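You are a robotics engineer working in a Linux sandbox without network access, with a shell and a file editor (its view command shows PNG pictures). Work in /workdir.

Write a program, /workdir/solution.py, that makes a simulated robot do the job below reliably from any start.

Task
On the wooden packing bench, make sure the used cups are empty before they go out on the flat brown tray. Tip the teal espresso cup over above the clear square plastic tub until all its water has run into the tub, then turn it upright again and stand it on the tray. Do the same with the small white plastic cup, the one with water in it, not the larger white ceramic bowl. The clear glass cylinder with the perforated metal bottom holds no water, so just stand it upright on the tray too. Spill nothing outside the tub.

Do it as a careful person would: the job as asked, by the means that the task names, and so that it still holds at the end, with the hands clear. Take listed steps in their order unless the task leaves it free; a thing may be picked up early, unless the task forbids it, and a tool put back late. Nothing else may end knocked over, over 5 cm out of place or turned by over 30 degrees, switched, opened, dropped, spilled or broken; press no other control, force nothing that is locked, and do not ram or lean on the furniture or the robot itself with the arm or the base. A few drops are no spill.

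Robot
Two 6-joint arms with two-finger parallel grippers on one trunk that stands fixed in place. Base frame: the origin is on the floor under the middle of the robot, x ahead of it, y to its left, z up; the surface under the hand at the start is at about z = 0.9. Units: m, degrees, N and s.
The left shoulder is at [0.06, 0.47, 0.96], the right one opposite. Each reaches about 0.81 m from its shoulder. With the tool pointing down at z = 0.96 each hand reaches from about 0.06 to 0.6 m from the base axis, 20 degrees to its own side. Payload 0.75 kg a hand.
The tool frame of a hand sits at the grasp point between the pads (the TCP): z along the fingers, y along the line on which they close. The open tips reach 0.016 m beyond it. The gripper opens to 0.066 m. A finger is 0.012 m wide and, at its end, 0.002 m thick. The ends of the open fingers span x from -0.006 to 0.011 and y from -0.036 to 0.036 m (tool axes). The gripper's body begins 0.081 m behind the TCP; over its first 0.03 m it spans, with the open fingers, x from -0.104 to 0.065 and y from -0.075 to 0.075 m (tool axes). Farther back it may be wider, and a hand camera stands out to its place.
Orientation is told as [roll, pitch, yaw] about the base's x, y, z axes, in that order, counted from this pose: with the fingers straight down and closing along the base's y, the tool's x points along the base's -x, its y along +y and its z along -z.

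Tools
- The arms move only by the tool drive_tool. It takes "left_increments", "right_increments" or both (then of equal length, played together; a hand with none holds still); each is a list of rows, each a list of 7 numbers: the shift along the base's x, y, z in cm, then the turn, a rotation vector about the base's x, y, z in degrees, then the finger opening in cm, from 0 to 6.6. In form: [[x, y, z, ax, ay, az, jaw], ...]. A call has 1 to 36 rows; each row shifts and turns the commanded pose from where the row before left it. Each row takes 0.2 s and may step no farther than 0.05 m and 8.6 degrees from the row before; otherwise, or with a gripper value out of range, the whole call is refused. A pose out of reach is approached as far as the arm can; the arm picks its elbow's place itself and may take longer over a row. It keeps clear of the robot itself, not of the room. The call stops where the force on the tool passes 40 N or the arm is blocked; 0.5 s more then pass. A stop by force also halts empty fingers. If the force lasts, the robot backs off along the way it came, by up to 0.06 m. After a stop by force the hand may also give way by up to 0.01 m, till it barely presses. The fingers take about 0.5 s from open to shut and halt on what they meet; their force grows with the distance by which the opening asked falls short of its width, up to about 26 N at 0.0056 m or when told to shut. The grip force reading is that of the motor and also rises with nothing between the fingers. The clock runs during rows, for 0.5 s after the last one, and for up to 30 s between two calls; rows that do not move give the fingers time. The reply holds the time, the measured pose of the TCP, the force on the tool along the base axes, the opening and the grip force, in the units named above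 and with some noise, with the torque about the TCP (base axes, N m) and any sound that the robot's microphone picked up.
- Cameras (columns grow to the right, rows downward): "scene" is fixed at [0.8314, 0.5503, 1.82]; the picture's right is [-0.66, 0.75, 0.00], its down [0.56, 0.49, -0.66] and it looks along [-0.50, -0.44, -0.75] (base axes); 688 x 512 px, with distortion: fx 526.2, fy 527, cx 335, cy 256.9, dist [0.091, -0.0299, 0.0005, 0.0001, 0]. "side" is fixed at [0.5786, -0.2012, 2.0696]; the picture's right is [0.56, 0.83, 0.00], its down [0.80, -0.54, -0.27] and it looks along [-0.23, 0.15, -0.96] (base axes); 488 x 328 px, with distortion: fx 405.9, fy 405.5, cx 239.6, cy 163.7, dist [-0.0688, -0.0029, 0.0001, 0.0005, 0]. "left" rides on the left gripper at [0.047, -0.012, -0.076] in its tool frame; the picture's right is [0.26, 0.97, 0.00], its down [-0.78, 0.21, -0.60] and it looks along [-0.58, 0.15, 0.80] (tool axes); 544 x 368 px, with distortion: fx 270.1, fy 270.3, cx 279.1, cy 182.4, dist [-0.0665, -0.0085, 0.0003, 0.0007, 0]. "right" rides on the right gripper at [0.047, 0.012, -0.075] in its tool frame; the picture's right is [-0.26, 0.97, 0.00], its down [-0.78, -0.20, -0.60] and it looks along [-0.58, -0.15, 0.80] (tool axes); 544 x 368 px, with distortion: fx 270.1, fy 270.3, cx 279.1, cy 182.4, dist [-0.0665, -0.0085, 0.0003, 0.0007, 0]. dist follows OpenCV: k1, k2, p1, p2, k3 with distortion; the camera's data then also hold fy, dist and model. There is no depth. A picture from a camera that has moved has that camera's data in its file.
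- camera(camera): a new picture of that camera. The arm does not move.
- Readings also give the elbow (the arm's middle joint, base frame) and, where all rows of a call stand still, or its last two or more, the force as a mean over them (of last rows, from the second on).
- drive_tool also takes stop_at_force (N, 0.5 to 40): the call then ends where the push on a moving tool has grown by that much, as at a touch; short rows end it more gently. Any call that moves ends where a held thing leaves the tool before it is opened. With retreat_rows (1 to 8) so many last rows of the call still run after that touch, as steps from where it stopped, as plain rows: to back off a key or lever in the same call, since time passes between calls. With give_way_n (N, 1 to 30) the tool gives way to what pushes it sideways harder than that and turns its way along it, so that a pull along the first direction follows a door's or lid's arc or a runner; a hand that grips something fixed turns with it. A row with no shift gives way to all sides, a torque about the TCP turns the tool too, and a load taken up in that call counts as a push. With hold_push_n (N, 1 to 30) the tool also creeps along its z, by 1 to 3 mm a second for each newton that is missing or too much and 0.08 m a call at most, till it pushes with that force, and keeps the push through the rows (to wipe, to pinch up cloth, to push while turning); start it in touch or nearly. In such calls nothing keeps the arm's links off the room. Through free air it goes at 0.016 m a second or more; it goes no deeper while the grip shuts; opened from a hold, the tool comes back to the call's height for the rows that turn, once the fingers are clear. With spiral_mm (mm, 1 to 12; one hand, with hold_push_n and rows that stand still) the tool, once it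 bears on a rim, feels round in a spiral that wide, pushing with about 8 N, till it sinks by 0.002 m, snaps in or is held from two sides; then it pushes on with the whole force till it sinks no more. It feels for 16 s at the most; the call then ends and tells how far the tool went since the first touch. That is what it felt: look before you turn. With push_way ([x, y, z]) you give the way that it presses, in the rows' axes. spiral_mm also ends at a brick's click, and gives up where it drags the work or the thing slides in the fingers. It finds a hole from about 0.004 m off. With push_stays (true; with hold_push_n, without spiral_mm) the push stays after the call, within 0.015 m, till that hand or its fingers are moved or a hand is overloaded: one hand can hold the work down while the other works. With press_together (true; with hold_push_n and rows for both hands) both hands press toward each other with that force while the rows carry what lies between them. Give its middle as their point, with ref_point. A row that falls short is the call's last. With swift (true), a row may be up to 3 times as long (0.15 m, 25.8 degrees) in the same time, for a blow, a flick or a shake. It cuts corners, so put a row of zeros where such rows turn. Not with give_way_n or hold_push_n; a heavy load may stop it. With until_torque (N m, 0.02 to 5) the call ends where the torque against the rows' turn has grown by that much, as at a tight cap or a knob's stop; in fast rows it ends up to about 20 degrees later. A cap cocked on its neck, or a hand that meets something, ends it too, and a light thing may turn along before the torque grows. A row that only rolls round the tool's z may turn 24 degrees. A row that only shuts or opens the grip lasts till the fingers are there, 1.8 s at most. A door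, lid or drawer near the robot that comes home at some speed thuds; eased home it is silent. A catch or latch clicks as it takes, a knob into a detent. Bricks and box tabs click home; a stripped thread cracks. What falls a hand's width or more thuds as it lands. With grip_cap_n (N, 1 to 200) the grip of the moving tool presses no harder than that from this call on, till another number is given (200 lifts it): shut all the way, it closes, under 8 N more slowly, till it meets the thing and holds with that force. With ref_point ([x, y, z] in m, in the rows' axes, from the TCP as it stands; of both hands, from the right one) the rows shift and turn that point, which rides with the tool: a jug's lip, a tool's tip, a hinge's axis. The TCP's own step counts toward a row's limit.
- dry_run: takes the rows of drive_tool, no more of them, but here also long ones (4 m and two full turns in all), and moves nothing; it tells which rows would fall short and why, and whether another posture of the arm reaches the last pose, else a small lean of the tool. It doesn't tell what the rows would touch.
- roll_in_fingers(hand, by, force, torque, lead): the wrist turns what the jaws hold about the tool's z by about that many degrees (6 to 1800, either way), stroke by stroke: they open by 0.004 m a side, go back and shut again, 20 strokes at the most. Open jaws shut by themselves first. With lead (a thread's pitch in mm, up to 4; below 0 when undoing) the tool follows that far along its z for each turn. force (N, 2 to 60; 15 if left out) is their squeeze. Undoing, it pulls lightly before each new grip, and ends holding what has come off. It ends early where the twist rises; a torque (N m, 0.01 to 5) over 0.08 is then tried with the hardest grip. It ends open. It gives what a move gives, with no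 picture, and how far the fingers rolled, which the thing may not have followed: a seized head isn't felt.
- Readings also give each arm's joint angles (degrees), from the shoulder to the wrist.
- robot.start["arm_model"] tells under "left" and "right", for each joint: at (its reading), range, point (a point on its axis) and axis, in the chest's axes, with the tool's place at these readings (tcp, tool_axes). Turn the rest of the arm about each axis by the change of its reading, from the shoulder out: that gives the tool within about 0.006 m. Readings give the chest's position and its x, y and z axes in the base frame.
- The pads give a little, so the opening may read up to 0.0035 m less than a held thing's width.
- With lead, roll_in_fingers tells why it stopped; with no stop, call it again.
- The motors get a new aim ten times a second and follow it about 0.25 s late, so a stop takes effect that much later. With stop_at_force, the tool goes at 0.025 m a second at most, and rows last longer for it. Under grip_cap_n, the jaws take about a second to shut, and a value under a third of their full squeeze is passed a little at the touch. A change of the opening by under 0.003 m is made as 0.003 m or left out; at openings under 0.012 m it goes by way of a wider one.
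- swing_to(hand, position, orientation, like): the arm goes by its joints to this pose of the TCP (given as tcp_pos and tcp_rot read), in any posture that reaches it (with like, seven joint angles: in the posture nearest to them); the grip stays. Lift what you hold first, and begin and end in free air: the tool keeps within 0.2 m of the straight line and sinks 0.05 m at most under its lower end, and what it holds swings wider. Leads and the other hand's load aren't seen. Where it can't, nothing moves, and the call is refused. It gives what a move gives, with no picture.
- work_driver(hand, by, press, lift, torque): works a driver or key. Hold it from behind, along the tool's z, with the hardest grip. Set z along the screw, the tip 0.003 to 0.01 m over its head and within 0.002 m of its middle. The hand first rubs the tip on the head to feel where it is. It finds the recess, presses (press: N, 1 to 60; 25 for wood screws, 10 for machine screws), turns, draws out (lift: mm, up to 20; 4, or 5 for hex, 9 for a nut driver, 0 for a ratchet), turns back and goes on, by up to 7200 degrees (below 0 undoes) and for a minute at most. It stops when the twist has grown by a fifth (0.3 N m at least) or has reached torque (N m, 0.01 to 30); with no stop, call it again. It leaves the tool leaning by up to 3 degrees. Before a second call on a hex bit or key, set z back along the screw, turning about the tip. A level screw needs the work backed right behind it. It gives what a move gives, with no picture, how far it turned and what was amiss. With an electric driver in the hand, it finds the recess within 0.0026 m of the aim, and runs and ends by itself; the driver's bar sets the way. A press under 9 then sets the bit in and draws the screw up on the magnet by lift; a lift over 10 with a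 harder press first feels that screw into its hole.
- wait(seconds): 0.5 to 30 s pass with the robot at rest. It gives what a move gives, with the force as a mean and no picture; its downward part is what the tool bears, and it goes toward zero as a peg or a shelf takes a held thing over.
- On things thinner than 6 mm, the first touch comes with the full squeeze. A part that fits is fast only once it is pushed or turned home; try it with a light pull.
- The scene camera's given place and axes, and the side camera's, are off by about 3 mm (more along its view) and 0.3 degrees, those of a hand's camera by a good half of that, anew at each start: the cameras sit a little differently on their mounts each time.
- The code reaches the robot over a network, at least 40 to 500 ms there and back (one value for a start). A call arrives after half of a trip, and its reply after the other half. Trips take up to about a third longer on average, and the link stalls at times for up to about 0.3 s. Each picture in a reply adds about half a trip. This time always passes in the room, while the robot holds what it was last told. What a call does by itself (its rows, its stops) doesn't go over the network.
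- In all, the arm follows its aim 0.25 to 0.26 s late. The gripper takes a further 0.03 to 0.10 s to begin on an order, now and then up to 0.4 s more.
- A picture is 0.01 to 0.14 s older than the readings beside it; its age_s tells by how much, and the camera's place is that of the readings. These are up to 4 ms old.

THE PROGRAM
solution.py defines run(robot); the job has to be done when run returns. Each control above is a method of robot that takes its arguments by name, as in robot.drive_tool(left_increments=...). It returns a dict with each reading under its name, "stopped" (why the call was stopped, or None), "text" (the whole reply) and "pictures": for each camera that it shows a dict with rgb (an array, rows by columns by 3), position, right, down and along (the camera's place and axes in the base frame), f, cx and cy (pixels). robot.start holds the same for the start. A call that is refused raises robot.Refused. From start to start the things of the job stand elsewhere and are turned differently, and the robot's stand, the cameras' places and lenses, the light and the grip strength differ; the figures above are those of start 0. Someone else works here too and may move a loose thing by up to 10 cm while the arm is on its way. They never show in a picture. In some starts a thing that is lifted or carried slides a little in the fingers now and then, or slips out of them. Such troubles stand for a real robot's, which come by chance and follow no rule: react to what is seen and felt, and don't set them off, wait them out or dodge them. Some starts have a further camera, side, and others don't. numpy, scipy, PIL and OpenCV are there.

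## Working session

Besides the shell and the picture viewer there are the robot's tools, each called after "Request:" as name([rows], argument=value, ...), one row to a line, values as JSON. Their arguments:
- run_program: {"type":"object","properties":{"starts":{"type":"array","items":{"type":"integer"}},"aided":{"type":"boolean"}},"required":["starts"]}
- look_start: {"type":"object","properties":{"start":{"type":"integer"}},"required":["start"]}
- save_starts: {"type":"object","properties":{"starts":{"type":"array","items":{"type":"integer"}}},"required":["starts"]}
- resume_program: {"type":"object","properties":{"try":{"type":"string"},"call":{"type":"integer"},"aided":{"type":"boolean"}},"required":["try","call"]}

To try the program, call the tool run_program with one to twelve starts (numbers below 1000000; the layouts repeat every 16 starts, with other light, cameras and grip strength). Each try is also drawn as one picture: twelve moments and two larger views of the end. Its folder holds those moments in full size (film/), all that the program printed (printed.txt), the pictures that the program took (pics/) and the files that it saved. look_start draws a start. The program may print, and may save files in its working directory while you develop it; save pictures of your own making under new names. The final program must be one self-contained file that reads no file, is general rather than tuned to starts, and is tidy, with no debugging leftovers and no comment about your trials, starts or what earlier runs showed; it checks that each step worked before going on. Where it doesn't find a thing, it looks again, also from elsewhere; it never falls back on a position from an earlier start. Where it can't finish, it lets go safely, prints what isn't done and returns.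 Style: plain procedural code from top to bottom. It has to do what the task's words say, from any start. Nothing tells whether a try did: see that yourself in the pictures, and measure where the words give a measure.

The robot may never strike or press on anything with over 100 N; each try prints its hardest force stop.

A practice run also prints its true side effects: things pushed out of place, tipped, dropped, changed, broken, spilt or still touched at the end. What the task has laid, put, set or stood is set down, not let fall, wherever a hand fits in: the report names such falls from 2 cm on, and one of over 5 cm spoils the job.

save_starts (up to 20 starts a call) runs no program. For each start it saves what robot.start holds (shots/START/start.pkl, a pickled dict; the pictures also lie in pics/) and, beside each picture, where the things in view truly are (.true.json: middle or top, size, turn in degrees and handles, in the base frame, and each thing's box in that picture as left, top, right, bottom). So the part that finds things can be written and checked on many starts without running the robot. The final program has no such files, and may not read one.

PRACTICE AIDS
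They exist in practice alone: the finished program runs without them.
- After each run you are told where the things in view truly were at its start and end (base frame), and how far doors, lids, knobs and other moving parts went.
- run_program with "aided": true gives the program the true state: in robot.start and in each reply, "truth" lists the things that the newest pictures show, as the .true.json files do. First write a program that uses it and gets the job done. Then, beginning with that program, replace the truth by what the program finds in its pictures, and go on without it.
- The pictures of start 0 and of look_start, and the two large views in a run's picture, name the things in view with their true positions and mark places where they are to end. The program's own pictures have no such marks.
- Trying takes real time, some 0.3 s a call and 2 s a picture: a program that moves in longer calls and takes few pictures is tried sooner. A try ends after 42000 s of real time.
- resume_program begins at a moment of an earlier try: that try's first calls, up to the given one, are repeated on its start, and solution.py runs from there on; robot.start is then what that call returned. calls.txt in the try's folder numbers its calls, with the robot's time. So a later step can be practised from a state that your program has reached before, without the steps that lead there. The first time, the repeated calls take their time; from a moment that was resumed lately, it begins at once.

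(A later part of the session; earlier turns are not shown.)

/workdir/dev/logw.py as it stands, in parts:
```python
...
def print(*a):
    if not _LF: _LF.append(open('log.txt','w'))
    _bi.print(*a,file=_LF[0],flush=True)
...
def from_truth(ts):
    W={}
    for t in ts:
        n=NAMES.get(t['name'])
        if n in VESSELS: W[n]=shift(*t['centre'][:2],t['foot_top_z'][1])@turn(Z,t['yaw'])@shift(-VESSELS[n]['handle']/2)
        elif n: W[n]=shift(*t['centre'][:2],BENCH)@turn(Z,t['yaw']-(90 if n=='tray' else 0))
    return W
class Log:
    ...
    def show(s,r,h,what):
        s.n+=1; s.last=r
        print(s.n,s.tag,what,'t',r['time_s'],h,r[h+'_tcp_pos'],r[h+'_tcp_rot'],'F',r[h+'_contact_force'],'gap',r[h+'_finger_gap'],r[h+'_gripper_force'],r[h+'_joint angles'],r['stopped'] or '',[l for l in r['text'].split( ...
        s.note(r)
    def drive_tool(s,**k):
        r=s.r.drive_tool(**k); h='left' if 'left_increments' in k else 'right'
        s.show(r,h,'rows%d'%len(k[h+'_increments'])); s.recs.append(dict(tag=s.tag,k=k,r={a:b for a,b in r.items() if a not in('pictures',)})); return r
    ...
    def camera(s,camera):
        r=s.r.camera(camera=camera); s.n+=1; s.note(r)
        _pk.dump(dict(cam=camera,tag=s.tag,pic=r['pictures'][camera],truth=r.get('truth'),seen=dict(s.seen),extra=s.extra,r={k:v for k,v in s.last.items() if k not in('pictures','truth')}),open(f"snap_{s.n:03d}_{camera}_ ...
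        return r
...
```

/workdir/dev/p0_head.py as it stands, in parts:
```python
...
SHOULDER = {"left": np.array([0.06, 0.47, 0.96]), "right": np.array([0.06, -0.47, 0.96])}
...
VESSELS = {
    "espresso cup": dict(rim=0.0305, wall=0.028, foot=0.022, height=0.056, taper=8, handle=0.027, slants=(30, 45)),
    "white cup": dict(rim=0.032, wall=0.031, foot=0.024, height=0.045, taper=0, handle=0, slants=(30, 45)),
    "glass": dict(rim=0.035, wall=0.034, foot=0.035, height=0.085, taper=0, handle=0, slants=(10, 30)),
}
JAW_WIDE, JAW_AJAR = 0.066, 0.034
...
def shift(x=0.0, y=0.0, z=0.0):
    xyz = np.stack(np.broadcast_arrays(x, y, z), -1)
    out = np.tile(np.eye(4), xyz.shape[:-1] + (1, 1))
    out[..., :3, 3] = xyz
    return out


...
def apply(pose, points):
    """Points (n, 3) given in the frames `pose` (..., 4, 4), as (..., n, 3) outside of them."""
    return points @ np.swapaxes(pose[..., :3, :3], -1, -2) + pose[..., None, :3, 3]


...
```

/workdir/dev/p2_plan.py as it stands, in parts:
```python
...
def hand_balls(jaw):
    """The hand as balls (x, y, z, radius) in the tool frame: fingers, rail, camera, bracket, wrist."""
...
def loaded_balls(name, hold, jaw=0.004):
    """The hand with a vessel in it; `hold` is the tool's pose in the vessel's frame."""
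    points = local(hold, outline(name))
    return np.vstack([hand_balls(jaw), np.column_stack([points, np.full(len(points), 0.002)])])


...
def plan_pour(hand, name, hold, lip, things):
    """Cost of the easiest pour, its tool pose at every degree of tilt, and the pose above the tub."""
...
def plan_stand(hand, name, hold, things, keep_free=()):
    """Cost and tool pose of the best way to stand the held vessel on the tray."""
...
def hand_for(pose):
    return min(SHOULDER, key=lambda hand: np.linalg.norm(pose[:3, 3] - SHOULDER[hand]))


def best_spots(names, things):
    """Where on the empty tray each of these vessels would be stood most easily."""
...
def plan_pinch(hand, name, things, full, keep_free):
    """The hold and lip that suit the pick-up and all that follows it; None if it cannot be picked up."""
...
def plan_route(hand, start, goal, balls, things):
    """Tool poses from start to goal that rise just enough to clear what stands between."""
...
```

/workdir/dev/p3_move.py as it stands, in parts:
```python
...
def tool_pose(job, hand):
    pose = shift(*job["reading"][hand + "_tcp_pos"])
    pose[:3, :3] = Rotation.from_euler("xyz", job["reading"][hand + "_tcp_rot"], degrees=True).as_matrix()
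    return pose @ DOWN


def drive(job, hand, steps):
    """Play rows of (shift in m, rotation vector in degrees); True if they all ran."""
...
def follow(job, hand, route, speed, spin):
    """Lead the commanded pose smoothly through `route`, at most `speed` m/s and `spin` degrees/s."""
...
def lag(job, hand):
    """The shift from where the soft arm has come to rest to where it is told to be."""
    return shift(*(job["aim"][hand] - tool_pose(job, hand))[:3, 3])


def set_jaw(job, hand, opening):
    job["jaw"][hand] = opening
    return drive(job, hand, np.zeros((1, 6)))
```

```bash
cd /workdir/dev && cat > p4_steps.py <<'E'
def travel(job, hand, goal, balls, things, speed, then=()):
    return follow(job, hand, [*plan_route(hand, job["aim"][hand], goal, balls, things), *then], speed, 40)


def rise(job, hand, height):
    return follow(job, hand, [shift(z=height) @ job["aim"][hand]], 0.1, 20)


def go_home(job, hand):
    job["jaw"][hand] = JAW_AJAR
    return travel(job, hand, job["home"][hand], hand_balls(JAW_AJAR), job["things"], 0.22)


def holding(job, hand):
    return 0.0008 < job["reading"][hand + "_finger_gap"] < 0.009


# ---------------------------------------------------------------- steps

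def besides(job, name):
    return {key: pose for key, pose in job["things"].items() if key != name}


def gap_between(pose, other):
    return np.linalg.norm(pose[:2, 3] - other[:2, 3])


def keep_free(job, name):
    return best_spots([key for key in job["waiting"] if key != name and key in job["things"]], job["things"])


def still_there(job, name, hand, limit):
    """Look at a thing afresh and note its place; True if it is within `limit` of where it was."""
    before = job["things"][name]
    job["robot"].tag = name[:3] + job["stage"]
    found = find(job, name, look(job, hand, *job["fixed"]), before)
    if found is not None:
        job["things"][name] = found
    return found is not None and gap_between(found, before) < limit


def close_in(job, hand, name, hold):
    """Bring the open fingers astride the wall in stages, looking at each; False if the vessel moved."""
    things = job["things"]
    job["jaw"][hand] = JAW_WIDE
    if not travel(job, hand, things[name] @ hold @ shift(0.005, 0, -0.08), hand_balls(JAW_WIDE), things, 0.2):
        return False
    job["stage"] = "far"
    if not still_there(job, name, hand, 0.025):
        return False
    job["jaw"][hand] = JAW_AJAR
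    for back in (0.04, 0.0):
        job["stage"] = "near" if back else "at"
        if not (follow(job, hand, [things[name] @ hold @ shift(z=-back)], 0.06, 20) and still_there(job, name, hand, 0.012)):
            rise(job, hand, 0.08 - back)
            return False
    return True


def pick_up(job, name, full):
    """Pinch a vessel and lift it. Returns the hand, the hold and the lip to pour over, or None."""
    for _ in range(5):
        hand = hand_for(job["things"][name])
        plan = plan_pinch(hand, name, job["things"], full, keep_free(job, name))
        if plan is None:
            return None
        job["robot"].extra = dict(name=name, hold=plan[0], hand=hand)
        if close_in(job, hand, name, plan[0]):
            set_jaw(job, hand, 0)
            if holding(job, hand):
                return hand, *plan
            set_jaw(job, hand, JAW_AJAR)
            rise(job, hand, 0.08)
    return None


def pour(job, name, hand, hold, lip):
    """Empty the held cup into the tub and turn it upright again. True if it was tipped right over."""
    balls = loaded_balls(name, hold)
    for _ in range(4):
        _, path, entry = plan_pour(hand, name, hold, lip, besides(job, name))
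        hover = shift(z=-0.023) @ entry
        job["stage"] = "hover"
        ready = travel(job, hand, entry, balls, besides(job, name), 0.15, [hover]) and still_there(job, "tub", hand, 0.015)
        tipped = False
        if ready:
            job["stage"] = "low"
            ready = follow(job, hand, shift(z=0.012) @ path[10:45], 0.07, 30) and still_there(job, "tub", hand, 0.015)
        if ready:
            tipped = follow(job, hand, lag(job, hand) @ path[46:77], 0.05, 11)
            job["robot"].tag = name[:3] + "mid"; look(job, hand, *job["fixed"])
            tipped = tipped and follow(job, hand, lag(job, hand) @ path[78:], 0.05, 14) and drive(job, hand, np.zeros((3, 6)))
            job["robot"].tag = name[:3] + "end"; look(job, hand, *job["fixed"])
        if not holding(job, hand):
            return False
        tilt = np.degrees(np.arccos((job["aim"][hand] @ np.linalg.inv(hold))[Z, Z]))
        follow(job, hand, [*(shift(z=0.025) @ path[20:max(int(tilt) - 6, 0)][::-1]), entry], 0.1, 35)
        if tipped or not holding(job, hand):
            return tipped
    return False


def stand(job, name, hand, hold):
    """Set the held vessel down on the tray and let go. False if that was not possible."""
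    for _ in range(4):
        tool = plan_stand(hand, name, hold, besides(job, name), keep_free(job, name))[1]
        job["stage"] = "above"
        arrived = travel(job, hand, shift(z=0.035) @ tool, loaded_balls(name, hold), besides(job, name), 0.15)
        if not holding(job, hand):
            return False
        if arrived and still_there(job, "tray", hand, 0.012):
            follow(job, hand, [shift(z=-0.004) @ tool], 0.04, 15)
            job["things"][name] = tool @ np.linalg.inv(hold)
            set_jaw(job, hand, JAW_AJAR)
            rise(job, hand, 0.075)
            job["stage"] = "left"
            return still_there(job, name, hand, 0.03)
    return False


def put_away(job, name):
    full = name != "glass"
    for _ in range(3):
        grip = pick_up(job, name, full)
        if grip is None:
            return False
        hand, hold, lip = grip
        if full and pour(job, name, hand, hold, lip):
            full = False
        if not full and holding(job, hand) and stand(job, name, hand, hold):
            return True
        print("lost", name)
        if holding(job, hand):
            return False
        rise(job, hand, 0.06)
        job["stage"] = "lost"
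        still_there(job, name, hand, 1)
        if job["things"][name][Z, Z] < 0.9:
            return False
    return False


def body(robot):
    job = dict(robot=robot, reading=robot.start, jaw=dict.fromkeys(SHOULDER, JAW_WIDE), waiting=list(VESSELS))
    job["home"] = {hand: tool_pose(job, hand) for hand in SHOULDER}
    job["aim"] = dict(job["home"])
    job["fixed"] = [camera for camera in robot.start["pictures"] if camera not in SHOULDER]
    job["things"] = from_truth(robot.seen.values())
    for name in VESSELS:
        done = put_away(job, name)
        _bi.print(name, done)
        job["waiting"].remove(name)
        if name != "espresso cup":
            go_home(job, "right" if name != "glass" else "left")
    robot.tag = "final"
    look(job, *job["fixed"])


def look(job, *cameras):
    return [job["robot"].camera(camera=camera)["pictures"][camera] for camera in cameras]


def find(job, name, views, before):
    pose = from_truth(job["robot"].seen.values())[name]
    if name in ("white cup", "glass"):
        pose[:3, :3] = before[:3, :3]
    return pose
E
cat p0_head.py p2_plan.py p3_move.py logw.py p4_steps.py > ../solution.py; cd ..; python3 -c "import solution"
```

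```text
(no output)
```

Request:
run_program(starts=[0,1,2,3,4,23,8,9,10,11,12,18], aided=true)

```text
start 0: the program crashed; ended at 0 s after 0 calls; force stops 0; side effects: none; picture: runs/012_start0/film.png
truly, at the start (base frame, m): espresso cup middle [0.282, -0.254, 0.928], turned 96.0 degrees; food tub middle [0.463, -0.11, 0.947], turned 90.0 degrees; serving tray middle [0.38, 0.17, 0.908], turned 90.0 degrees; powder measure middle [0.402, -0.35, 0.923], turned -29.0 degrees; grounds cylinder middle [0.41, 0.53, 0.942], turned 100.0 degrees; passed stamp middle [0.55, -0.375, 0.935], turned -90.0 degrees; bench brush middle [0.55, 0.52, 0.907], turned -82.0 degrees; probe thermometer middle [0.549, 0.293, 0.909], turned -100.0 degrees; decaf stamp middle [0.55, -0.3, 0.935], turned -90.0 degrees; cupping bowl middle [0.58, 0.71, 0.931], turned -90.0 degrees; ink pad middle [0.67, -0.42, 0.908], turned -90.0 degrees
truly, at the end (base frame, m): espresso cup middle [0.282, -0.254, 0.928], turned 96.0 degrees; food tub middle [0.463, -0.11, 0.947], turned 90.0 degrees; serving tray middle [0.38, 0.17, 0.908], turned 90.0 degrees; powder measure middle [0.402, -0.35, 0.923], turned -29.0 degrees; grounds cylinder middle [0.41, 0.53, 0.942], turned 100.0 degrees; passed stamp middle [0.55, -0.375, 0.935], turned -90.0 degrees; bench brush middle [0.55, 0.52, 0.907], turned -82.0 degrees; probe thermometer middle [0.549, 0.293, 0.909], turned -100.0 degrees; decaf stamp middle [0.55, -0.3, 0.935], turned -90.0 degrees; cupping bowl middle [0.58, 0.71, 0.931], turned -90.0 degrees; ink pad middle [0.67, -0.42, 0.908], turned -90.0 degrees
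Traceback (most recent call last):
KeyError: 'run'

start 1: the program crashed; ended at 0 s after 0 calls; force stops 0; side effects: none; picture: runs/012_start1/film.png
truly, at the start (base frame, m): espresso cup middle [0.513, -0.496, 0.928], turned -80.0 degrees; food tub middle [0.546, -0.265, 0.947], turned 90.0 degrees; serving tray middle [0.48, 0.02, 0.908], turned 90.0 degrees; powder measure middle [0.518, -0.396, 0.923], turned 5.0 degrees; grounds cylinder middle [0.46, 0.374, 0.942], turned 91.0 degrees; decaf stamp middle [0.65, -0.45, 0.935], turned -90.0 degrees; passed stamp middle [0.65, -0.525, 0.935], turned -90.0 degrees; bench brush middle [0.65, 0.37, 0.907], turned -82.0 degrees
truly, at the end (base frame, m): espresso cup middle [0.513, -0.496, 0.928], turned -80.0 degrees; food tub middle [0.546, -0.265, 0.947], turned 90.0 degrees; serving tray middle [0.48, 0.02, 0.908], turned 90.0 degrees; powder measure middle [0.518, -0.396, 0.923], turned 5.0 degrees; grounds cylinder middle [0.46, 0.374, 0.942], turned 91.0 degrees; decaf stamp middle [0.65, -0.45, 0.935], turned -90.0 degrees; passed stamp middle [0.65, -0.525, 0.935], turned -90.0 degrees; bench brush middle [0.65, 0.37, 0.907], turned -82.0 degrees
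Traceback (most recent call last):
KeyError: 'run'

start 2: the program crashed; ended at 0 s after 0 calls; force stops 0; side effects: none; picture: runs/012_start2/film.png
truly, at the start (base frame, m): espresso cup middle [0.391, -0.442, 0.928], turned -6.0 degrees; food tub middle [0.449, -0.272, 0.947], turned -67.0 degrees; serving tray middle [0.43, 0.02, 0.908], turned 90.0 degrees; powder measure middle [0.5, -0.427, 0.923], turned -168.0 degrees; grounds cylinder middle [0.511, 0.283, 0.942], turned 1.0 degrees; decaf stamp middle [0.6, -0.45, 0.935], turned -90.0 degrees; passed stamp middle [0.6, -0.525, 0.935], turned -90.0 degrees; bench brush middle [0.6, 0.37, 0.907], turned -82.0 degrees; cupping bowl middle [0.63, 0.56, 0.931], turned -90.0 degrees; cupping bowl middle [0.63, 0.665, 0.931], turned -90.0 degrees
truly, at the end (base frame, m): espresso cup middle [0.391, -0.442, 0.928], turned -6.0 degrees; food tub middle [0.449, -0.272, 0.947], turned -67.0 degrees; serving tray middle [0.43, 0.02, 0.908], turned 90.0 degrees; powder measure middle [0.5, -0.427, 0.923], turned -168.0 degrees; grounds cylinder middle [0.511, 0.283, 0.942], turned 1.0 degrees; decaf stamp middle [0.6, -0.45, 0.935], turned -90.0 degrees; passed stamp middle [0.6, -0.525, 0.935], turned -90.0 degrees; bench brush middle [0.6, 0.37, 0.907], turned -82.0 degrees; cupping bowl middle [0.63, 0.56, 0.931], turned -90.0 degrees; cupping bowl middle [0.63, 0.665, 0.931], turned -90.0 degrees
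Traceback (most recent call last):
KeyError: 'run'

start 3: the program crashed; ended at 0 s after 0 calls; force stops 0; side effects: none; picture: runs/012_start3/film.png
truly, at the start (base frame, m): espresso cup middle [0.439, -0.403, 0.928], turned 72.0 degrees; food tub middle [0.49, -0.2, 0.947], turned 90.0 degrees; serving tray middle [0.48, 0.07, 0.908], turned 90.0 degrees; powder measure middle [0.577, -0.453, 0.923], turned 19.0 degrees; grounds cylinder middle [0.419, 0.402, 0.942], turned 69.0 degrees; passed stamp middle [0.65, -0.475, 0.935], turned -90.0 degrees; decaf stamp middle [0.65, -0.4, 0.935], turned -90.0 degrees; bench brush middle [0.65, 0.42, 0.907], turned -82.0 degrees
truly, at the end (base frame, m): espresso cup middle [0.439, -0.403, 0.928], turned 72.0 degrees; food tub middle [0.49, -0.2, 0.947], turned 90.0 degrees; serving tray middle [0.48, 0.07, 0.908], turned 90.0 degrees; powder measure middle [0.577, -0.453, 0.923], turned 19.0 degrees; grounds cylinder middle [0.419, 0.402, 0.942], turned 69.0 degrees; passed stamp middle [0.65, -0.475, 0.935], turned -90.0 degrees; decaf stamp middle [0.65, -0.4, 0.935], turned -90.0 degrees; bench brush middle [0.65, 0.42, 0.907], turned -82.0 degrees
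Traceback (most recent call last):
KeyError: 'run'

start 4: the program crashed; ended at 0 s after 0 calls; force stops 0; side effects: none; picture: runs/012_start4/film.png
truly, at the start (base frame, m): espresso cup middle [0.395, -0.461, 0.928], turned 162.0 degrees; food tub middle [0.55, -0.274, 0.947], turned 4.0 degrees; serving tray middle [0.48, 0.02, 0.908], turned 90.0 degrees; powder measure middle [0.575, -0.488, 0.923], turned 25.0 degrees; grounds cylinder middle [0.496, 0.275, 0.942], turned 43.0 degrees; decaf stamp middle [0.65, -0.45, 0.935], turned -90.0 degrees; passed stamp middle [0.65, -0.525, 0.935], turned -90.0 degrees; bench brush middle [0.65, 0.37, 0.907], turned -82.0 degrees
truly, at the end (base frame, m): espresso cup middle [0.395, -0.461, 0.928], turned 162.0 degrees; food tub middle [0.55, -0.274, 0.947], turned 4.0 degrees; serving tray middle [0.48, 0.02, 0.908], turned 90.0 degrees; powder measure middle [0.575, -0.488, 0.923], turned 25.0 degrees; grounds cylinder middle [0.496, 0.275, 0.942], turned 43.0 degrees; decaf stamp middle [0.65, -0.45, 0.935], turned -90.0 degrees; passed stamp middle [0.65, -0.525, 0.935], turned -90.0 degrees; bench brush middle [0.65, 0.37, 0.907], turned -82.0 degrees
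Traceback (most recent call last):
KeyError: 'run'

start 23: the program crashed; ended at 0 s after 0 calls; force stops 0; side effects: none; picture: runs/012_start23/film.png
truly, at the start (base frame, m): espresso cup middle [0.343, -0.276, 0.928], turned -20.0 degrees; food tub middle [0.439, -0.067, 0.947], turned 88.0 degrees; serving tray middle [0.43, 0.22, 0.908], turned 90.0 degrees; powder measure middle [0.487, -0.229, 0.923], turned 68.0 degrees; grounds cylinder middle [0.409, 0.46, 0.942], turned -154.0 degrees; bench brush middle [0.6, 0.57, 0.907], turned -82.0 degrees; probe thermometer middle [0.599, 0.343, 0.909], turned -100.0 degrees; passed stamp middle [0.6, -0.325, 0.935], turned -90.0 degrees; decaf stamp middle [0.6, -0.25, 0.935], turned -90.0 degrees
truly, at the end (base frame, m): espresso cup middle [0.343, -0.276, 0.928], turned -20.0 degrees; food tub middle [0.439, -0.067, 0.947], turned 88.0 degrees; serving tray middle [0.43, 0.22, 0.908], turned 90.0 degrees; powder measure middle [0.487, -0.229, 0.923], turned 68.0 degrees; grounds cylinder middle [0.409, 0.46, 0.942], turned -154.0 degrees; bench brush middle [0.6, 0.57, 0.907], turned -82.0 degrees; probe thermometer middle [0.599, 0.343, 0.909], turned -100.0 degrees; passed stamp middle [0.6, -0.325, 0.935], turned -90.0 degrees; decaf stamp middle [0.6, -0.25, 0.935], turned -90.0 degrees
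Traceback (most recent call last):
KeyError: 'run'

start 8: the program crashed; ended at 0 s after 0 calls; force stops 0; side effects: none; picture: runs/012_start8/film.png
truly, at the start (base frame, m): espresso cup middle [0.381, -0.454, 0.928], turned -84.0 degrees; food tub middle [0.39, -0.2, 0.947], turned 90.0 degrees; serving tray middle [0.38, 0.07, 0.908], turned 90.0 degrees; powder measure middle [0.325, -0.339, 0.923], turned 66.0 degrees; grounds cylinder middle [0.337, 0.452, 0.942], turned -76.0 degrees; passed stamp middle [0.55, -0.475, 0.935], turned -90.0 degrees; decaf stamp middle [0.55, -0.4, 0.935], turned -90.0 degrees; bench brush middle [0.55, 0.42, 0.907], turned -82.0 degrees; cupping bowl middle [0.58, 0.61, 0.931], turned -90.0 degrees; probe thermometer middle [0.549, 0.193, 0.909], turned -100.0 degrees; ink pad middle [0.67, -0.52, 0.908], turned -90.0 degrees; cupping bowl middle [0.58, 0.715, 0.931], turned -90.0 degrees; index card middle [0.58, -0.24, 0.901], turned -87.0 degrees
truly, at the end (base frame, m): espresso cup middle [0.381, -0.454, 0.928], turned -84.0 degrees; food tub middle [0.39, -0.2, 0.947], turned 90.0 degrees; serving tray middle [0.38, 0.07, 0.908], turned 90.0 degrees; powder measure middle [0.325, -0.339, 0.923], turned 66.0 degrees; grounds cylinder middle [0.337, 0.452, 0.942], turned -76.0 degrees; passed stamp middle [0.55, -0.475, 0.935], turned -90.0 degrees; decaf stamp middle [0.55, -0.4, 0.935], turned -90.0 degrees; bench brush middle [0.55, 0.42, 0.907], turned -82.0 degrees; cupping bowl middle [0.58, 0.61, 0.931], turned -90.0 degrees; probe thermometer middle [0.549, 0.193, 0.909], turned -100.0 degrees; ink pad middle [0.67, -0.52, 0.908], turned -90.0 degrees; cupping bowl middle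 [0.58, 0.715, 0.931], turned -90.0 degrees; index card middle [0.58, -0.24, 0.901], turned -87.0 degrees
Traceback (most recent call last):
KeyError: 'run'

start 9: the program crashed; ended at 0 s after 0 calls; force stops 0; side effects: none; picture: runs/012_start9/film.png
truly, at the start (base frame, m): espresso cup middle [0.389, -0.469, 0.928], turned -170.0 degrees; food tub middle [0.464, -0.274, 0.947], turned -14.0 degrees; serving tray middle [0.48, 0.07, 0.908], turned 90.0 degrees; powder measure middle [0.565, -0.452, 0.923], turned 71.0 degrees; grounds cylinder middle [0.507, 0.43, 0.942], turned 42.0 degrees; passed stamp middle [0.65, -0.475, 0.935], turned -90.0 degrees; decaf stamp middle [0.65, -0.4, 0.935], turned -90.0 degrees; bench brush middle [0.65, 0.42, 0.907], turned -82.0 degrees
truly, at the end (base frame, m): espresso cup middle [0.389, -0.469, 0.928], turned -170.0 degrees; food tub middle [0.464, -0.274, 0.947], turned -14.0 degrees; serving tray middle [0.48, 0.07, 0.908], turned 90.0 degrees; powder measure middle [0.565, -0.452, 0.923], turned 71.0 degrees; grounds cylinder middle [0.507, 0.43, 0.942], turned 42.0 degrees; passed stamp middle [0.65, -0.475, 0.935], turned -90.0 degrees; decaf stamp middle [0.65, -0.4, 0.935], turned -90.0 degrees; bench brush middle [0.65, 0.42, 0.907], turned -82.0 degrees
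Traceback (most recent call last):
KeyError: 'run'

start 10: the program crashed; ended at 0 s after 0 calls; force stops 0; side effects: none; picture: runs/012_start10/film.png
truly, at the start (base frame, m): espresso cup middle [0.346, -0.501, 0.928], turned -84.0 degrees; food tub middle [0.4, -0.289, 0.947], turned 164.0 degrees; serving tray middle [0.407, 0.003, 0.908], turned -88.0 degrees; powder measure middle [0.47, -0.53, 0.923], turned -53.0 degrees; grounds cylinder middle [0.472, 0.263, 0.942], turned -68.0 degrees; decaf stamp middle [0.6, -0.5, 0.935], turned -90.0 degrees; passed stamp middle [0.6, -0.575, 0.935], turned -90.0 degrees; cupping bowl middle [0.63, 0.51, 0.931], turned -90.0 degrees; bench brush middle [0.6, 0.32, 0.907], turned -82.0 degrees; cupping bowl middle [0.63, 0.615, 0.931], turned -90.0 degrees; index card middle [0.63, -0.34, 0.901], turned -87.0 degrees
truly, at the end (base frame, m): espresso cup middle [0.346, -0.501, 0.928], turned -84.0 degrees; food tub middle [0.4, -0.289, 0.947], turned 164.0 degrees; serving tray middle [0.407, 0.003, 0.908], turned -88.0 degrees; powder measure middle [0.47, -0.53, 0.923], turned -53.0 degrees; grounds cylinder middle [0.472, 0.263, 0.942], turned -68.0 degrees; decaf stamp middle [0.6, -0.5, 0.935], turned -90.0 degrees; passed stamp middle [0.6, -0.575, 0.935], turned -90.0 degrees; cupping bowl middle [0.63, 0.51, 0.931], turned -90.0 degrees; bench brush middle [0.6, 0.32, 0.907], turned -82.0 degrees; cupping bowl middle [0.63, 0.615, 0.931], turned -90.0 degrees; index card middle [0.63, -0.34, 0.901], turned -87.0 degrees
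Traceback (most recent call last):
KeyError: 'run'

start 11: the program crashed; ended at 0 s after 0 calls; force stops 0; side effects: none; picture: runs/012_start11/film.png
truly, at the start (base frame, m): espresso cup middle [0.312, -0.357, 0.928], turned 73.0 degrees; food tub middle [0.448, -0.104, 0.947], turned 98.0 degrees; serving tray middle [0.38, 0.17, 0.908], turned 90.0 degrees; powder measure middle [0.403, -0.252, 0.923], turned 69.0 degrees; grounds cylinder middle [0.32, 0.491, 0.942], turned -43.0 degrees; passed stamp middle [0.55, -0.375, 0.935], turned -90.0 degrees; bench brush middle [0.55, 0.52, 0.907], turned -82.0 degrees; probe thermometer middle [0.549, 0.293, 0.909], turned -100.0 degrees; decaf stamp middle [0.55, -0.3, 0.935], turned -90.0 degrees; cupping bowl middle [0.58, 0.71, 0.931], turned -90.0 degrees; ink pad middle [0.67, -0.42, 0.908], turned -90.0 degrees
truly, at the end (base frame, m): espresso cup middle [0.312, -0.357, 0.928], turned 73.0 degrees; food tub middle [0.448, -0.104, 0.947], turned 98.0 degrees; serving tray middle [0.38, 0.17, 0.908], turned 90.0 degrees; powder measure middle [0.403, -0.252, 0.923], turned 69.0 degrees; grounds cylinder middle [0.32, 0.491, 0.942], turned -43.0 degrees; passed stamp middle [0.55, -0.375, 0.935], turned -90.0 degrees; bench brush middle [0.55, 0.52, 0.907], turned -82.0 degrees; probe thermometer middle [0.549, 0.293, 0.909], turned -100.0 degrees; decaf stamp middle [0.55, -0.3, 0.935], turned -90.0 degrees; cupping bowl middle [0.58, 0.71, 0.931], turned -90.0 degrees; ink pad middle [0.67, -0.42, 0.908], turned -90.0 degrees
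Traceback (most recent call last):
KeyError: 'run'

start 12: the program crashed; ended at 0 s after 0 calls; force stops 0; side effects: none; picture: runs/012_start12/film.png
truly, at the start (base frame, m): espresso cup middle [0.292, -0.433, 0.928], turned -10.0 degrees; food tub middle [0.39, -0.2, 0.947], turned 90.0 degrees; serving tray middle [0.38, 0.07, 0.908], turned 90.0 degrees; powder measure middle [0.43, -0.377, 0.923], turned -69.0 degrees; grounds cylinder middle [0.335, 0.354, 0.942], turned -47.0 degrees; passed stamp middle [0.55, -0.475, 0.935], turned -90.0 degrees; decaf stamp middle [0.55, -0.4, 0.935], turned -90.0 degrees; bench brush middle [0.55, 0.42, 0.907], turned -82.0 degrees; cupping bowl middle [0.58, 0.61, 0.931], turned -90.0 degrees; probe thermometer middle [0.549, 0.193, 0.909], turned -100.0 degrees; ink pad middle [0.67, -0.52, 0.908], turned -90.0 degrees; cupping bowl middle [0.58, 0.715, 0.931], turned -90.0 degrees; index card middle [0.58, -0.24, 0.901], turned -87.0 degrees
truly, at the end (base frame, m): espresso cup middle [0.292, -0.433, 0.928], turned -10.0 degrees; food tub middle [0.39, -0.2, 0.947], turned 90.0 degrees; serving tray middle [0.38, 0.07, 0.908], turned 90.0 degrees; powder measure middle [0.43, -0.377, 0.923], turned -69.0 degrees; grounds cylinder middle [0.335, 0.354, 0.942], turned -47.0 degrees; passed stamp middle [0.55, -0.475, 0.935], turned -90.0 degrees; decaf stamp middle [0.55, -0.4, 0.935], turned -90.0 degrees; bench brush middle [0.55, 0.42, 0.907], turned -82.0 degrees; cupping bowl middle [0.58, 0.61, 0.931], turned -90.0 degrees; probe thermometer middle [0.549, 0.193, 0.909], turned -100.0 degrees; ink pad middle [0.67, -0.52, 0.908], turned -90.0 degrees; cupping bowl middle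 [0.58, 0.715, 0.931], turned -90.0 degrees; index card middle [0.58, -0.24, 0.901], turned -87.0 degrees
Traceback (most recent call last):
KeyError: 'run'

start 18: the program crashed; ended at 0 s after 0 calls; force stops 0; side effects: none; picture: runs/012_start18/film.png
truly, at the start (base frame, m): espresso cup middle [0.391, -0.442, 0.928], turned -6.0 degrees; food tub middle [0.449, -0.272, 0.947], turned -67.0 degrees; serving tray middle [0.43, 0.02, 0.908], turned 90.0 degrees; powder measure middle [0.5, -0.427, 0.923], turned -168.0 degrees; grounds cylinder middle [0.511, 0.283, 0.942], turned 1.0 degrees; decaf stamp middle [0.6, -0.45, 0.935], turned -90.0 degrees; passed stamp middle [0.6, -0.525, 0.935], turned -90.0 degrees; bench brush middle [0.6, 0.37, 0.907], turned -82.0 degrees; cupping bowl middle [0.63, 0.56, 0.931], turned -90.0 degrees; cupping bowl middle [0.63, 0.665, 0.931], turned -90.0 degrees
truly, at the end (base frame, m): espresso cup middle [0.391, -0.442, 0.928], turned -6.0 degrees; food tub middle [0.449, -0.272, 0.947], turned -67.0 degrees; serving tray middle [0.43, 0.02, 0.908], turned 90.0 degrees; powder measure middle [0.5, -0.427, 0.923], turned -168.0 degrees; grounds cylinder middle [0.511, 0.283, 0.942], turned 1.0 degrees; decaf stamp middle [0.6, -0.45, 0.935], turned -90.0 degrees; passed stamp middle [0.6, -0.525, 0.935], turned -90.0 degrees; bench brush middle [0.6, 0.37, 0.907], turned -82.0 degrees; cupping bowl middle [0.63, 0.56, 0.931], turned -90.0 degrees; cupping bowl middle [0.63, 0.665, 0.931], turned -90.0 degrees
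Traceback (most recent call last):
KeyError: 'run'
```

```bash
cd /workdir/dev && cat >> logw.py <<'E'
def run(robot):
    L=Log(robot)
    try: body(L)
    finally: L.done()
E
cat > mock.py <<'E'
# kinematic smoke test: python3 mock.py START...
import sys,pickle,json,os,runpy,numpy as np,copy,time
from scipy.spatial.transform import Rotation as R
class M:
    class Refused(Exception): pass
    def __init__(s,n):
        s.start=pickle.load(open(f'/workdir/shots/{n}/start.pkl','rb')); ts={}
        for c in s.start['pictures']:
            j=json.load(open(f'/workdir/shots/{n}/pics/000_{c}.true.json'))
            for t in (j if isinstance(j,list) else j['things']): ts[t['name']]=t
        s.start['truth']=list(ts.values()); s.r=copy.deepcopy({k:v for k,v in s.start.items() if k!='pictures'}); s.r['text']=''; s.r['stopped']=None; s.held={}
    def drive_tool(s,**k):
        for h in('left','right'):
            rows=k.get(h+'_increments') or []
            assert len(rows)<=36
            for row in rows:
                assert np.linalg.norm(row[:3])<=5 and np.linalg.norm(row[3:6])<=8.6 and 0<=row[6]<=6.6+1e-9,row
                p=np.array(s.r[h+'_tcp_pos'])+np.array(row[:3])/100; q=R.from_rotvec(row[3:6],degrees=True)*R.from_euler('xyz',s.r[h+'_tcp_rot'],degrees=True)
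                s.r[h+'_tcp_pos']=p.round(6).tolist(); s.r[h+'_tcp_rot']=q.as_euler('xyz',degrees=True).round(4).tolist(); s.r[h+'_finger_gap']=max(row[6]/100,.003); s.r['time_s']+=.2
                if row[6]==0 and h not in s.held:
                    t=min(s.r['truth'],key=lambda t:np.linalg.norm(np.subtract(t['centre'],p))); s.held[h]=(t,q.inv().apply(np.subtract(t['centre'],p)),q,t['yaw'])
                if row[6]>0: s.held.pop(h,None)
                if h in s.held:
                    t,o,q0,y=s.held[h]; t['centre']=(p+q.apply(o)).tolist(); t['yaw']=y+(q*q0.inv()).as_euler('xyz',degrees=True)[2]
        s.r['time_s']=round(s.r['time_s']+.7,1); return copy.deepcopy(s.r)
    def wait(s,seconds): s.r['time_s']+=seconds; return copy.deepcopy(s.r)
    def camera(s,camera): s.r['time_s']+=.2; return dict(pictures={camera:s.start['pictures'][camera]},truth=copy.deepcopy(s.r['truth']))
os.makedirs('/tmp/mock',exist_ok=True); os.chdir('/tmp/mock')
for n in sys.argv[1:]:
    m=M(n); t=time.time(); runpy.run_path('/workdir/solution.py')['run'](m); print(n,'robot s',round(m.r['time_s']),'cpu',round(time.time()-t,1))
    os.system('rm -f /tmp/mock/*.pkl')
E
cat p0_head.py p2_plan.py p3_move.py logw.py p4_steps.py > ../solution.py; python3 mock.py 0 1 2 3 4 7 8 9 10 11 12 | tr '\n' ';'
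```

```text
espresso cup True;white cup True;glass True;0 robot s 114 cpu 0.6;espresso cup True;white cup True;glass True;1 robot s 111 cpu 0.5;espresso cup True;white cup True;glass True;2 robot s 111 cpu 0.5;espresso cup True;white cup True;glass True;3 robot s 112 cpu 0.6;espresso cup True;white cup True;glass True;4 robot s 113 cpu 0.5;espresso cup True;white cup True;glass True;7 robot s 109 cpu 0.5;espresso cup True;white cup True;glass True;8 robot s 108 cpu 0.5;espresso cup True;white cup True;glass True;9 robot s 108 cpu 0.5;espresso cup True;white cup True;glass True;10 robot s 109 cpu 0.5;espresso cup True;white cup True;glass True;11 robot s 112 cpu 0.5;espresso cup True;white cup True;glass True;12 robot s 110 cpu 0.6;
```

Request:
run_program(starts=[0,1,3,23,9,10,12,18], aided=true)

```text
start 0: the program ran to its end; ended at 106 s after 118 calls; force stops 5, the hardest at 45 N; side effects: none; picture: runs/013_start0/film.png
truly, at the start (base frame, m): espresso cup middle [0.282, -0.254, 0.928], turned 96.0 degrees; food tub middle [0.463, -0.11, 0.947], turned 90.0 degrees; serving tray middle [0.38, 0.17, 0.908], turned 90.0 degrees; powder measure middle [0.402, -0.35, 0.923], turned -29.0 degrees; grounds cylinder middle [0.41, 0.53, 0.942], turned 100.0 degrees; passed stamp middle [0.55, -0.375, 0.935], turned -90.0 degrees; bench brush middle [0.55, 0.52, 0.907], turned -82.0 degrees; probe thermometer middle [0.549, 0.293, 0.909], turned -100.0 degrees; decaf stamp middle [0.55, -0.3, 0.935], turned -90.0 degrees; cupping bowl middle [0.58, 0.71, 0.931], turned -90.0 degrees; ink pad middle [0.67, -0.42, 0.908], turned -90.0 degrees
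truly, at the end (base frame, m): espresso cup middle [0.34, -0.347, 0.928], turned 99.0 degrees; food tub middle [0.463, -0.11, 0.947], turned 90.0 degrees; serving tray middle [0.38, 0.17, 0.908], turned 90.0 degrees; powder measure middle [0.325, 0.075, 0.927], turned -61.0 degrees; grounds cylinder middle [0.329, 0.256, 0.946], turned 55.0 degrees; passed stamp middle [0.55, -0.375, 0.935], turned -90.0 degrees; bench brush middle [0.55, 0.52, 0.907], turned -82.0 degrees; probe thermometer middle [0.549, 0.293, 0.909], turned -100.0 degrees; decaf stamp middle [0.55, -0.3, 0.935], turned -90.0 degrees; ink pad middle [0.67, -0.42, 0.908], turned -90.0 degrees; cupping bowl middle [0.58, 0.71, 0.931], turned -90.0 degrees
truly, parts that move: kitchen scale tare button slides from 0 (shut) to 2 (open) mm: -0 at the start, -0 to -0 on the way, -0 at the end
espresso cup False
white cup True
glass True

start 1: the program ran to its end; ended at 130 s after 109 calls; force stops 0; side effects: something was spilt; picture: runs/013_start1/film.png
truly, at the start (base frame, m): espresso cup middle [0.513, -0.496, 0.928], turned -80.0 degrees; food tub middle [0.546, -0.265, 0.947], turned 90.0 degrees; serving tray middle [0.48, 0.02, 0.908], turned 90.0 degrees; powder measure middle [0.518, -0.396, 0.923], turned 5.0 degrees; grounds cylinder middle [0.46, 0.374, 0.942], turned 91.0 degrees; decaf stamp middle [0.65, -0.45, 0.935], turned -90.0 degrees; passed stamp middle [0.65, -0.525, 0.935], turned -90.0 degrees; bench brush middle [0.65, 0.37, 0.907], turned -82.0 degrees
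truly, at the end (base frame, m): espresso cup middle [0.532, -0.11, 0.932], turned -82.0 degrees; food tub middle [0.546, -0.265, 0.947], turned 90.0 degrees; serving tray middle [0.48, 0.02, 0.908], turned 90.0 degrees; powder measure middle [0.426, -0.084, 0.927], turned 10.0 degrees; grounds cylinder middle [0.425, 0.108, 0.946], turned 47.0 degrees; decaf stamp middle [0.65, -0.45, 0.935], turned -90.0 degrees; passed stamp middle [0.65, -0.525, 0.935], turned -90.0 degrees; bench brush middle [0.65, 0.37, 0.907], turned -82.0 degrees; cupping bowl middle [0.68, 0.56, 0.931], turned -90.0 degrees
truly, parts that move: kitchen scale tare button slides from 0 (shut) to 2 (open) mm: -0 at the start, -0 to -0 on the way, -0 at the end
espresso cup True
white cup True
glass True

start 3: the program ran to its end; ended at 117 s after 109 calls; force stops 0; side effects: something was spilt; picture: runs/013_start3/film.png
truly, at the start (base frame, m): espresso cup middle [0.439, -0.403, 0.928], turned 72.0 degrees; food tub middle [0.49, -0.2, 0.947], turned 90.0 degrees; serving tray middle [0.48, 0.07, 0.908], turned 90.0 degrees; powder measure middle [0.577, -0.453, 0.923], turned 19.0 degrees; grounds cylinder middle [0.419, 0.402, 0.942], turned 69.0 degrees; passed stamp middle [0.65, -0.475, 0.935], turned -90.0 degrees; decaf stamp middle [0.65, -0.4, 0.935], turned -90.0 degrees; bench brush middle [0.65, 0.42, 0.907], turned -82.0 degrees
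truly, at the end (base frame, m): espresso cup middle [0.52, -0.055, 0.932], turned -125.0 degrees; food tub middle [0.49, -0.2, 0.947], turned 90.0 degrees; serving tray middle [0.481, 0.071, 0.908], turned 90.0 degrees; powder measure middle [0.424, 0.013, 0.927], turned 92.0 degrees; grounds cylinder middle [0.427, 0.157, 0.946], turned 46.0 degrees; passed stamp middle [0.65, -0.475, 0.935], turned -90.0 degrees; decaf stamp middle [0.65, -0.4, 0.935], turned -90.0 degrees; bench brush middle [0.65, 0.42, 0.907], turned -82.0 degrees
truly, parts that move: kitchen scale tare button slides from 0 (shut) to 2 (open) mm: -0 at the start, -0 to -0 on the way, -0 at the end; print key slides from 0 (shut) to 3 (open) mm: -0 at the start, -0 to -0 on the way, -0 at the end
espresso cup True
white cup True
glass True

start 23: the program ran to its end; ended at 108 s after 142 calls; force stops 0; side effects: none; picture: runs/013_start23/film.png
truly, at the start (base frame, m): espresso cup middle [0.343, -0.276, 0.928], turned -20.0 degrees; food tub middle [0.439, -0.067, 0.947], turned 88.0 degrees; serving tray middle [0.43, 0.22, 0.908], turned 90.0 degrees; powder measure middle [0.487, -0.229, 0.923], turned 68.0 degrees; grounds cylinder middle [0.409, 0.46, 0.942], turned -154.0 degrees; bench brush middle [0.6, 0.57, 0.907], turned -82.0 degrees; probe thermometer middle [0.599, 0.343, 0.909], turned -100.0 degrees; passed stamp middle [0.6, -0.325, 0.935], turned -90.0 degrees; decaf stamp middle [0.6, -0.25, 0.935], turned -90.0 degrees
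truly, at the end (base frame, m): espresso cup middle [0.477, 0.092, 0.932], turned -18.0 degrees; food tub middle [0.439, -0.067, 0.947], turned 88.0 degrees; serving tray middle [0.43, 0.22, 0.908], turned 90.0 degrees; powder measure middle [0.608, -0.19, 0.923], turned -24.0 degrees; grounds cylinder middle [0.377, 0.308, 0.946], turned -171.0 degrees; bench brush middle [0.6, 0.57, 0.907], turned -82.0 degrees; probe thermometer middle [0.599, 0.343, 0.909], turned -100.0 degrees; passed stamp middle [0.6, -0.325, 0.935], turned -90.0 degrees; decaf stamp middle [0.601, -0.251, 0.935], turned -91.0 degrees
truly, parts that move: kitchen scale tare button slides from 0 (shut) to 2 (open) mm: -0 at the start, -0 to -0 on the way, -0 at the end; print key slides from 0 (shut) to 3 (open) mm: -0 at the start, -0 to -0 on the way, -0 at the end
espresso cup True
white cup False
glass True

start 9: the program ran to its end; ended at 101 s after 109 calls; force stops 0; side effects: none; picture: runs/013_start9/film.png
truly, at the start (base frame, m): espresso cup middle [0.389, -0.469, 0.928], turned -170.0 degrees; food tub middle [0.464, -0.274, 0.947], turned -14.0 degrees; serving tray middle [0.48, 0.07, 0.908], turned 90.0 degrees; powder measure middle [0.565, -0.452, 0.923], turned 71.0 degrees; grounds cylinder middle [0.507, 0.43, 0.942], turned 42.0 degrees; passed stamp middle [0.65, -0.475, 0.935], turned -90.0 degrees; decaf stamp middle [0.65, -0.4, 0.935], turned -90.0 degrees; bench brush middle [0.65, 0.42, 0.907], turned -82.0 degrees
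truly, at the end (base frame, m): espresso cup middle [0.51, -0.036, 0.932], turned -157.0 degrees; food tub middle [0.464, -0.274, 0.947], turned -14.0 degrees; serving tray middle [0.48, 0.07, 0.908], turned 90.0 degrees; powder measure middle [0.4, 0.021, 0.927], turned 72.0 degrees; grounds cylinder middle [0.436, 0.162, 0.946], turned 1.0 degrees; passed stamp middle [0.65, -0.475, 0.935], turned -90.0 degrees; decaf stamp middle [0.65, -0.4, 0.935], turned -90.0 degrees; bench brush middle [0.65, 0.42, 0.907], turned -82.0 degrees
truly, parts that move: kitchen scale tare button slides from 0 (shut) to 2 (open) mm: -0 at the start, -0 to -0 on the way, -0 at the end
espresso cup True
white cup True
glass True

start 10: the program ran to its end; ended at 125 s after 109 calls; force stops 0; side effects: none; picture: runs/013_start10/film.png
truly, at the start (base frame, m): espresso cup middle [0.346, -0.501, 0.928], turned -84.0 degrees; food tub middle [0.4, -0.289, 0.947], turned 164.0 degrees; serving tray middle [0.407, 0.003, 0.908], turned -88.0 degrees; powder measure middle [0.47, -0.53, 0.923], turned -53.0 degrees; grounds cylinder middle [0.472, 0.263, 0.942], turned -68.0 degrees; decaf stamp middle [0.6, -0.5, 0.935], turned -90.0 degrees; passed stamp middle [0.6, -0.575, 0.935], turned -90.0 degrees; cupping bowl middle [0.63, 0.51, 0.931], turned -90.0 degrees; bench brush middle [0.6, 0.32, 0.907], turned -82.0 degrees; cupping bowl middle [0.63, 0.615, 0.931], turned -90.0 degrees; index card middle [0.63, -0.34, 0.901], turned -87.0 degrees
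truly, at the end (base frame, m): espresso cup middle [0.464, -0.065, 0.932], turned -120.0 degrees; food tub middle [0.4, -0.289, 0.947], turned 164.0 degrees; serving tray middle [0.408, 0.004, 0.908], turned -88.0 degrees; powder measure middle [0.353, -0.093, 0.927], turned 11.0 degrees; grounds cylinder middle [0.358, 0.096, 0.946], turned -97.0 degrees; decaf stamp middle [0.6, -0.5, 0.935], turned -90.0 degrees; passed stamp middle [0.6, -0.575, 0.935], turned -90.0 degrees; cupping bowl middle [0.63, 0.51, 0.931], turned -90.0 degrees; bench brush middle [0.6, 0.32, 0.907], turned -82.0 degrees; cupping bowl middle [0.63, 0.615, 0.931], turned -90.0 degrees; index card middle [0.63, -0.34, 0.901], turned -87.0 degrees
espresso cup True
white cup True
glass True

start 12: the program ran to its end; ended at 154 s after 109 calls; force stops 0; side effects: none; picture: runs/013_start12/film.png
truly, at the start (base frame, m): espresso cup middle [0.292, -0.433, 0.928], turned -10.0 degrees; food tub middle [0.39, -0.2, 0.947], turned 90.0 degrees; serving tray middle [0.38, 0.07, 0.908], turned 90.0 degrees; powder measure middle [0.43, -0.377, 0.923], turned -69.0 degrees; grounds cylinder middle [0.335, 0.354, 0.942], turned -47.0 degrees; passed stamp middle [0.55, -0.475, 0.935], turned -90.0 degrees; decaf stamp middle [0.55, -0.4, 0.935], turned -90.0 degrees; bench brush middle [0.55, 0.42, 0.907], turned -82.0 degrees; cupping bowl middle [0.58, 0.61, 0.931], turned -90.0 degrees; probe thermometer middle [0.549, 0.193, 0.909], turned -100.0 degrees; ink pad middle [0.67, -0.52, 0.908], turned -90.0 degrees; cupping bowl middle [0.58, 0.715, 0.931], turned -90.0 degrees; index card middle [0.58, -0.24, 0.901], turned -87.0 degrees
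truly, at the end (base frame, m): espresso cup middle [0.438, -0.032, 0.932], turned -41.0 degrees; food tub middle [0.39, -0.2, 0.947], turned 90.0 degrees; serving tray middle [0.38, 0.07, 0.908], turned 90.0 degrees; powder measure middle [0.319, 0.009, 0.927], turned -36.0 degrees; grounds cylinder middle [0.333, 0.154, 0.946], turned -78.0 degrees; passed stamp middle [0.55, -0.475, 0.935], turned -90.0 degrees; decaf stamp middle [0.55, -0.4, 0.935], turned -90.0 degrees; bench brush middle [0.55, 0.42, 0.907], turned -82.0 degrees; probe thermometer middle [0.549, 0.193, 0.909], turned -100.0 degrees; ink pad middle [0.67, -0.52, 0.908], turned -90.0 degrees; index card middle [0.58, -0.24, 0.901], turned -87.0 degrees
truly, parts that move: kitchen scale tare button slides from 0 (shut) to 2 (open) mm: -0 at the start, -0 to -0 on the way, -0 at the end
espresso cup True
white cup True
glass True

start 18: the program ran to its end; ended at 121 s after 118 calls; force stops 0; side effects: something was spilt; picture: runs/013_start18/film.png
truly, at the start (base frame, m): espresso cup middle [0.391, -0.442, 0.928], turned -6.0 degrees; food tub middle [0.449, -0.272, 0.947], turned -67.0 degrees; serving tray middle [0.43, 0.02, 0.908], turned 90.0 degrees; powder measure middle [0.5, -0.427, 0.923], turned -168.0 degrees; grounds cylinder middle [0.511, 0.283, 0.942], turned 1.0 degrees; decaf stamp middle [0.6, -0.45, 0.935], turned -90.0 degrees; passed stamp middle [0.6, -0.525, 0.935], turned -90.0 degrees; bench brush middle [0.6, 0.37, 0.907], turned -82.0 degrees; cupping bowl middle [0.63, 0.56, 0.931], turned -90.0 degrees; cupping bowl middle [0.63, 0.665, 0.931], turned -90.0 degrees
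truly, at the end (base frame, m): espresso cup middle [0.498, -0.098, 0.932], turned -58.0 degrees; food tub middle [0.449, -0.272, 0.947], turned -67.0 degrees; serving tray middle [0.43, 0.02, 0.908], turned 90.0 degrees; powder measure middle [0.38, -0.069, 0.927], turned -145.0 degrees; grounds cylinder middle [0.385, 0.117, 0.946], turned -17.0 degrees; decaf stamp middle [0.6, -0.45, 0.935], turned -90.0 degrees; passed stamp middle [0.6, -0.525, 0.935], turned -90.0 degrees; bench brush middle [0.6, 0.37, 0.907], turned -82.0 degrees; cupping bowl middle [0.63, 0.56, 0.931], turned -90.0 degrees; cupping bowl middle [0.63, 0.665, 0.931], turned -90.0 degrees
truly, parts that move: kitchen scale tare button slides from 0 (shut) to 2 (open) mm: -0 at the start, -0 to -0 on the way, -0 at the end; grinder crank turns from 0 (shut) to 360 (open) degrees: -0 at the start, -0 to -0 on the way, -0 at the end
espresso cup True
white cup True
glass True
```

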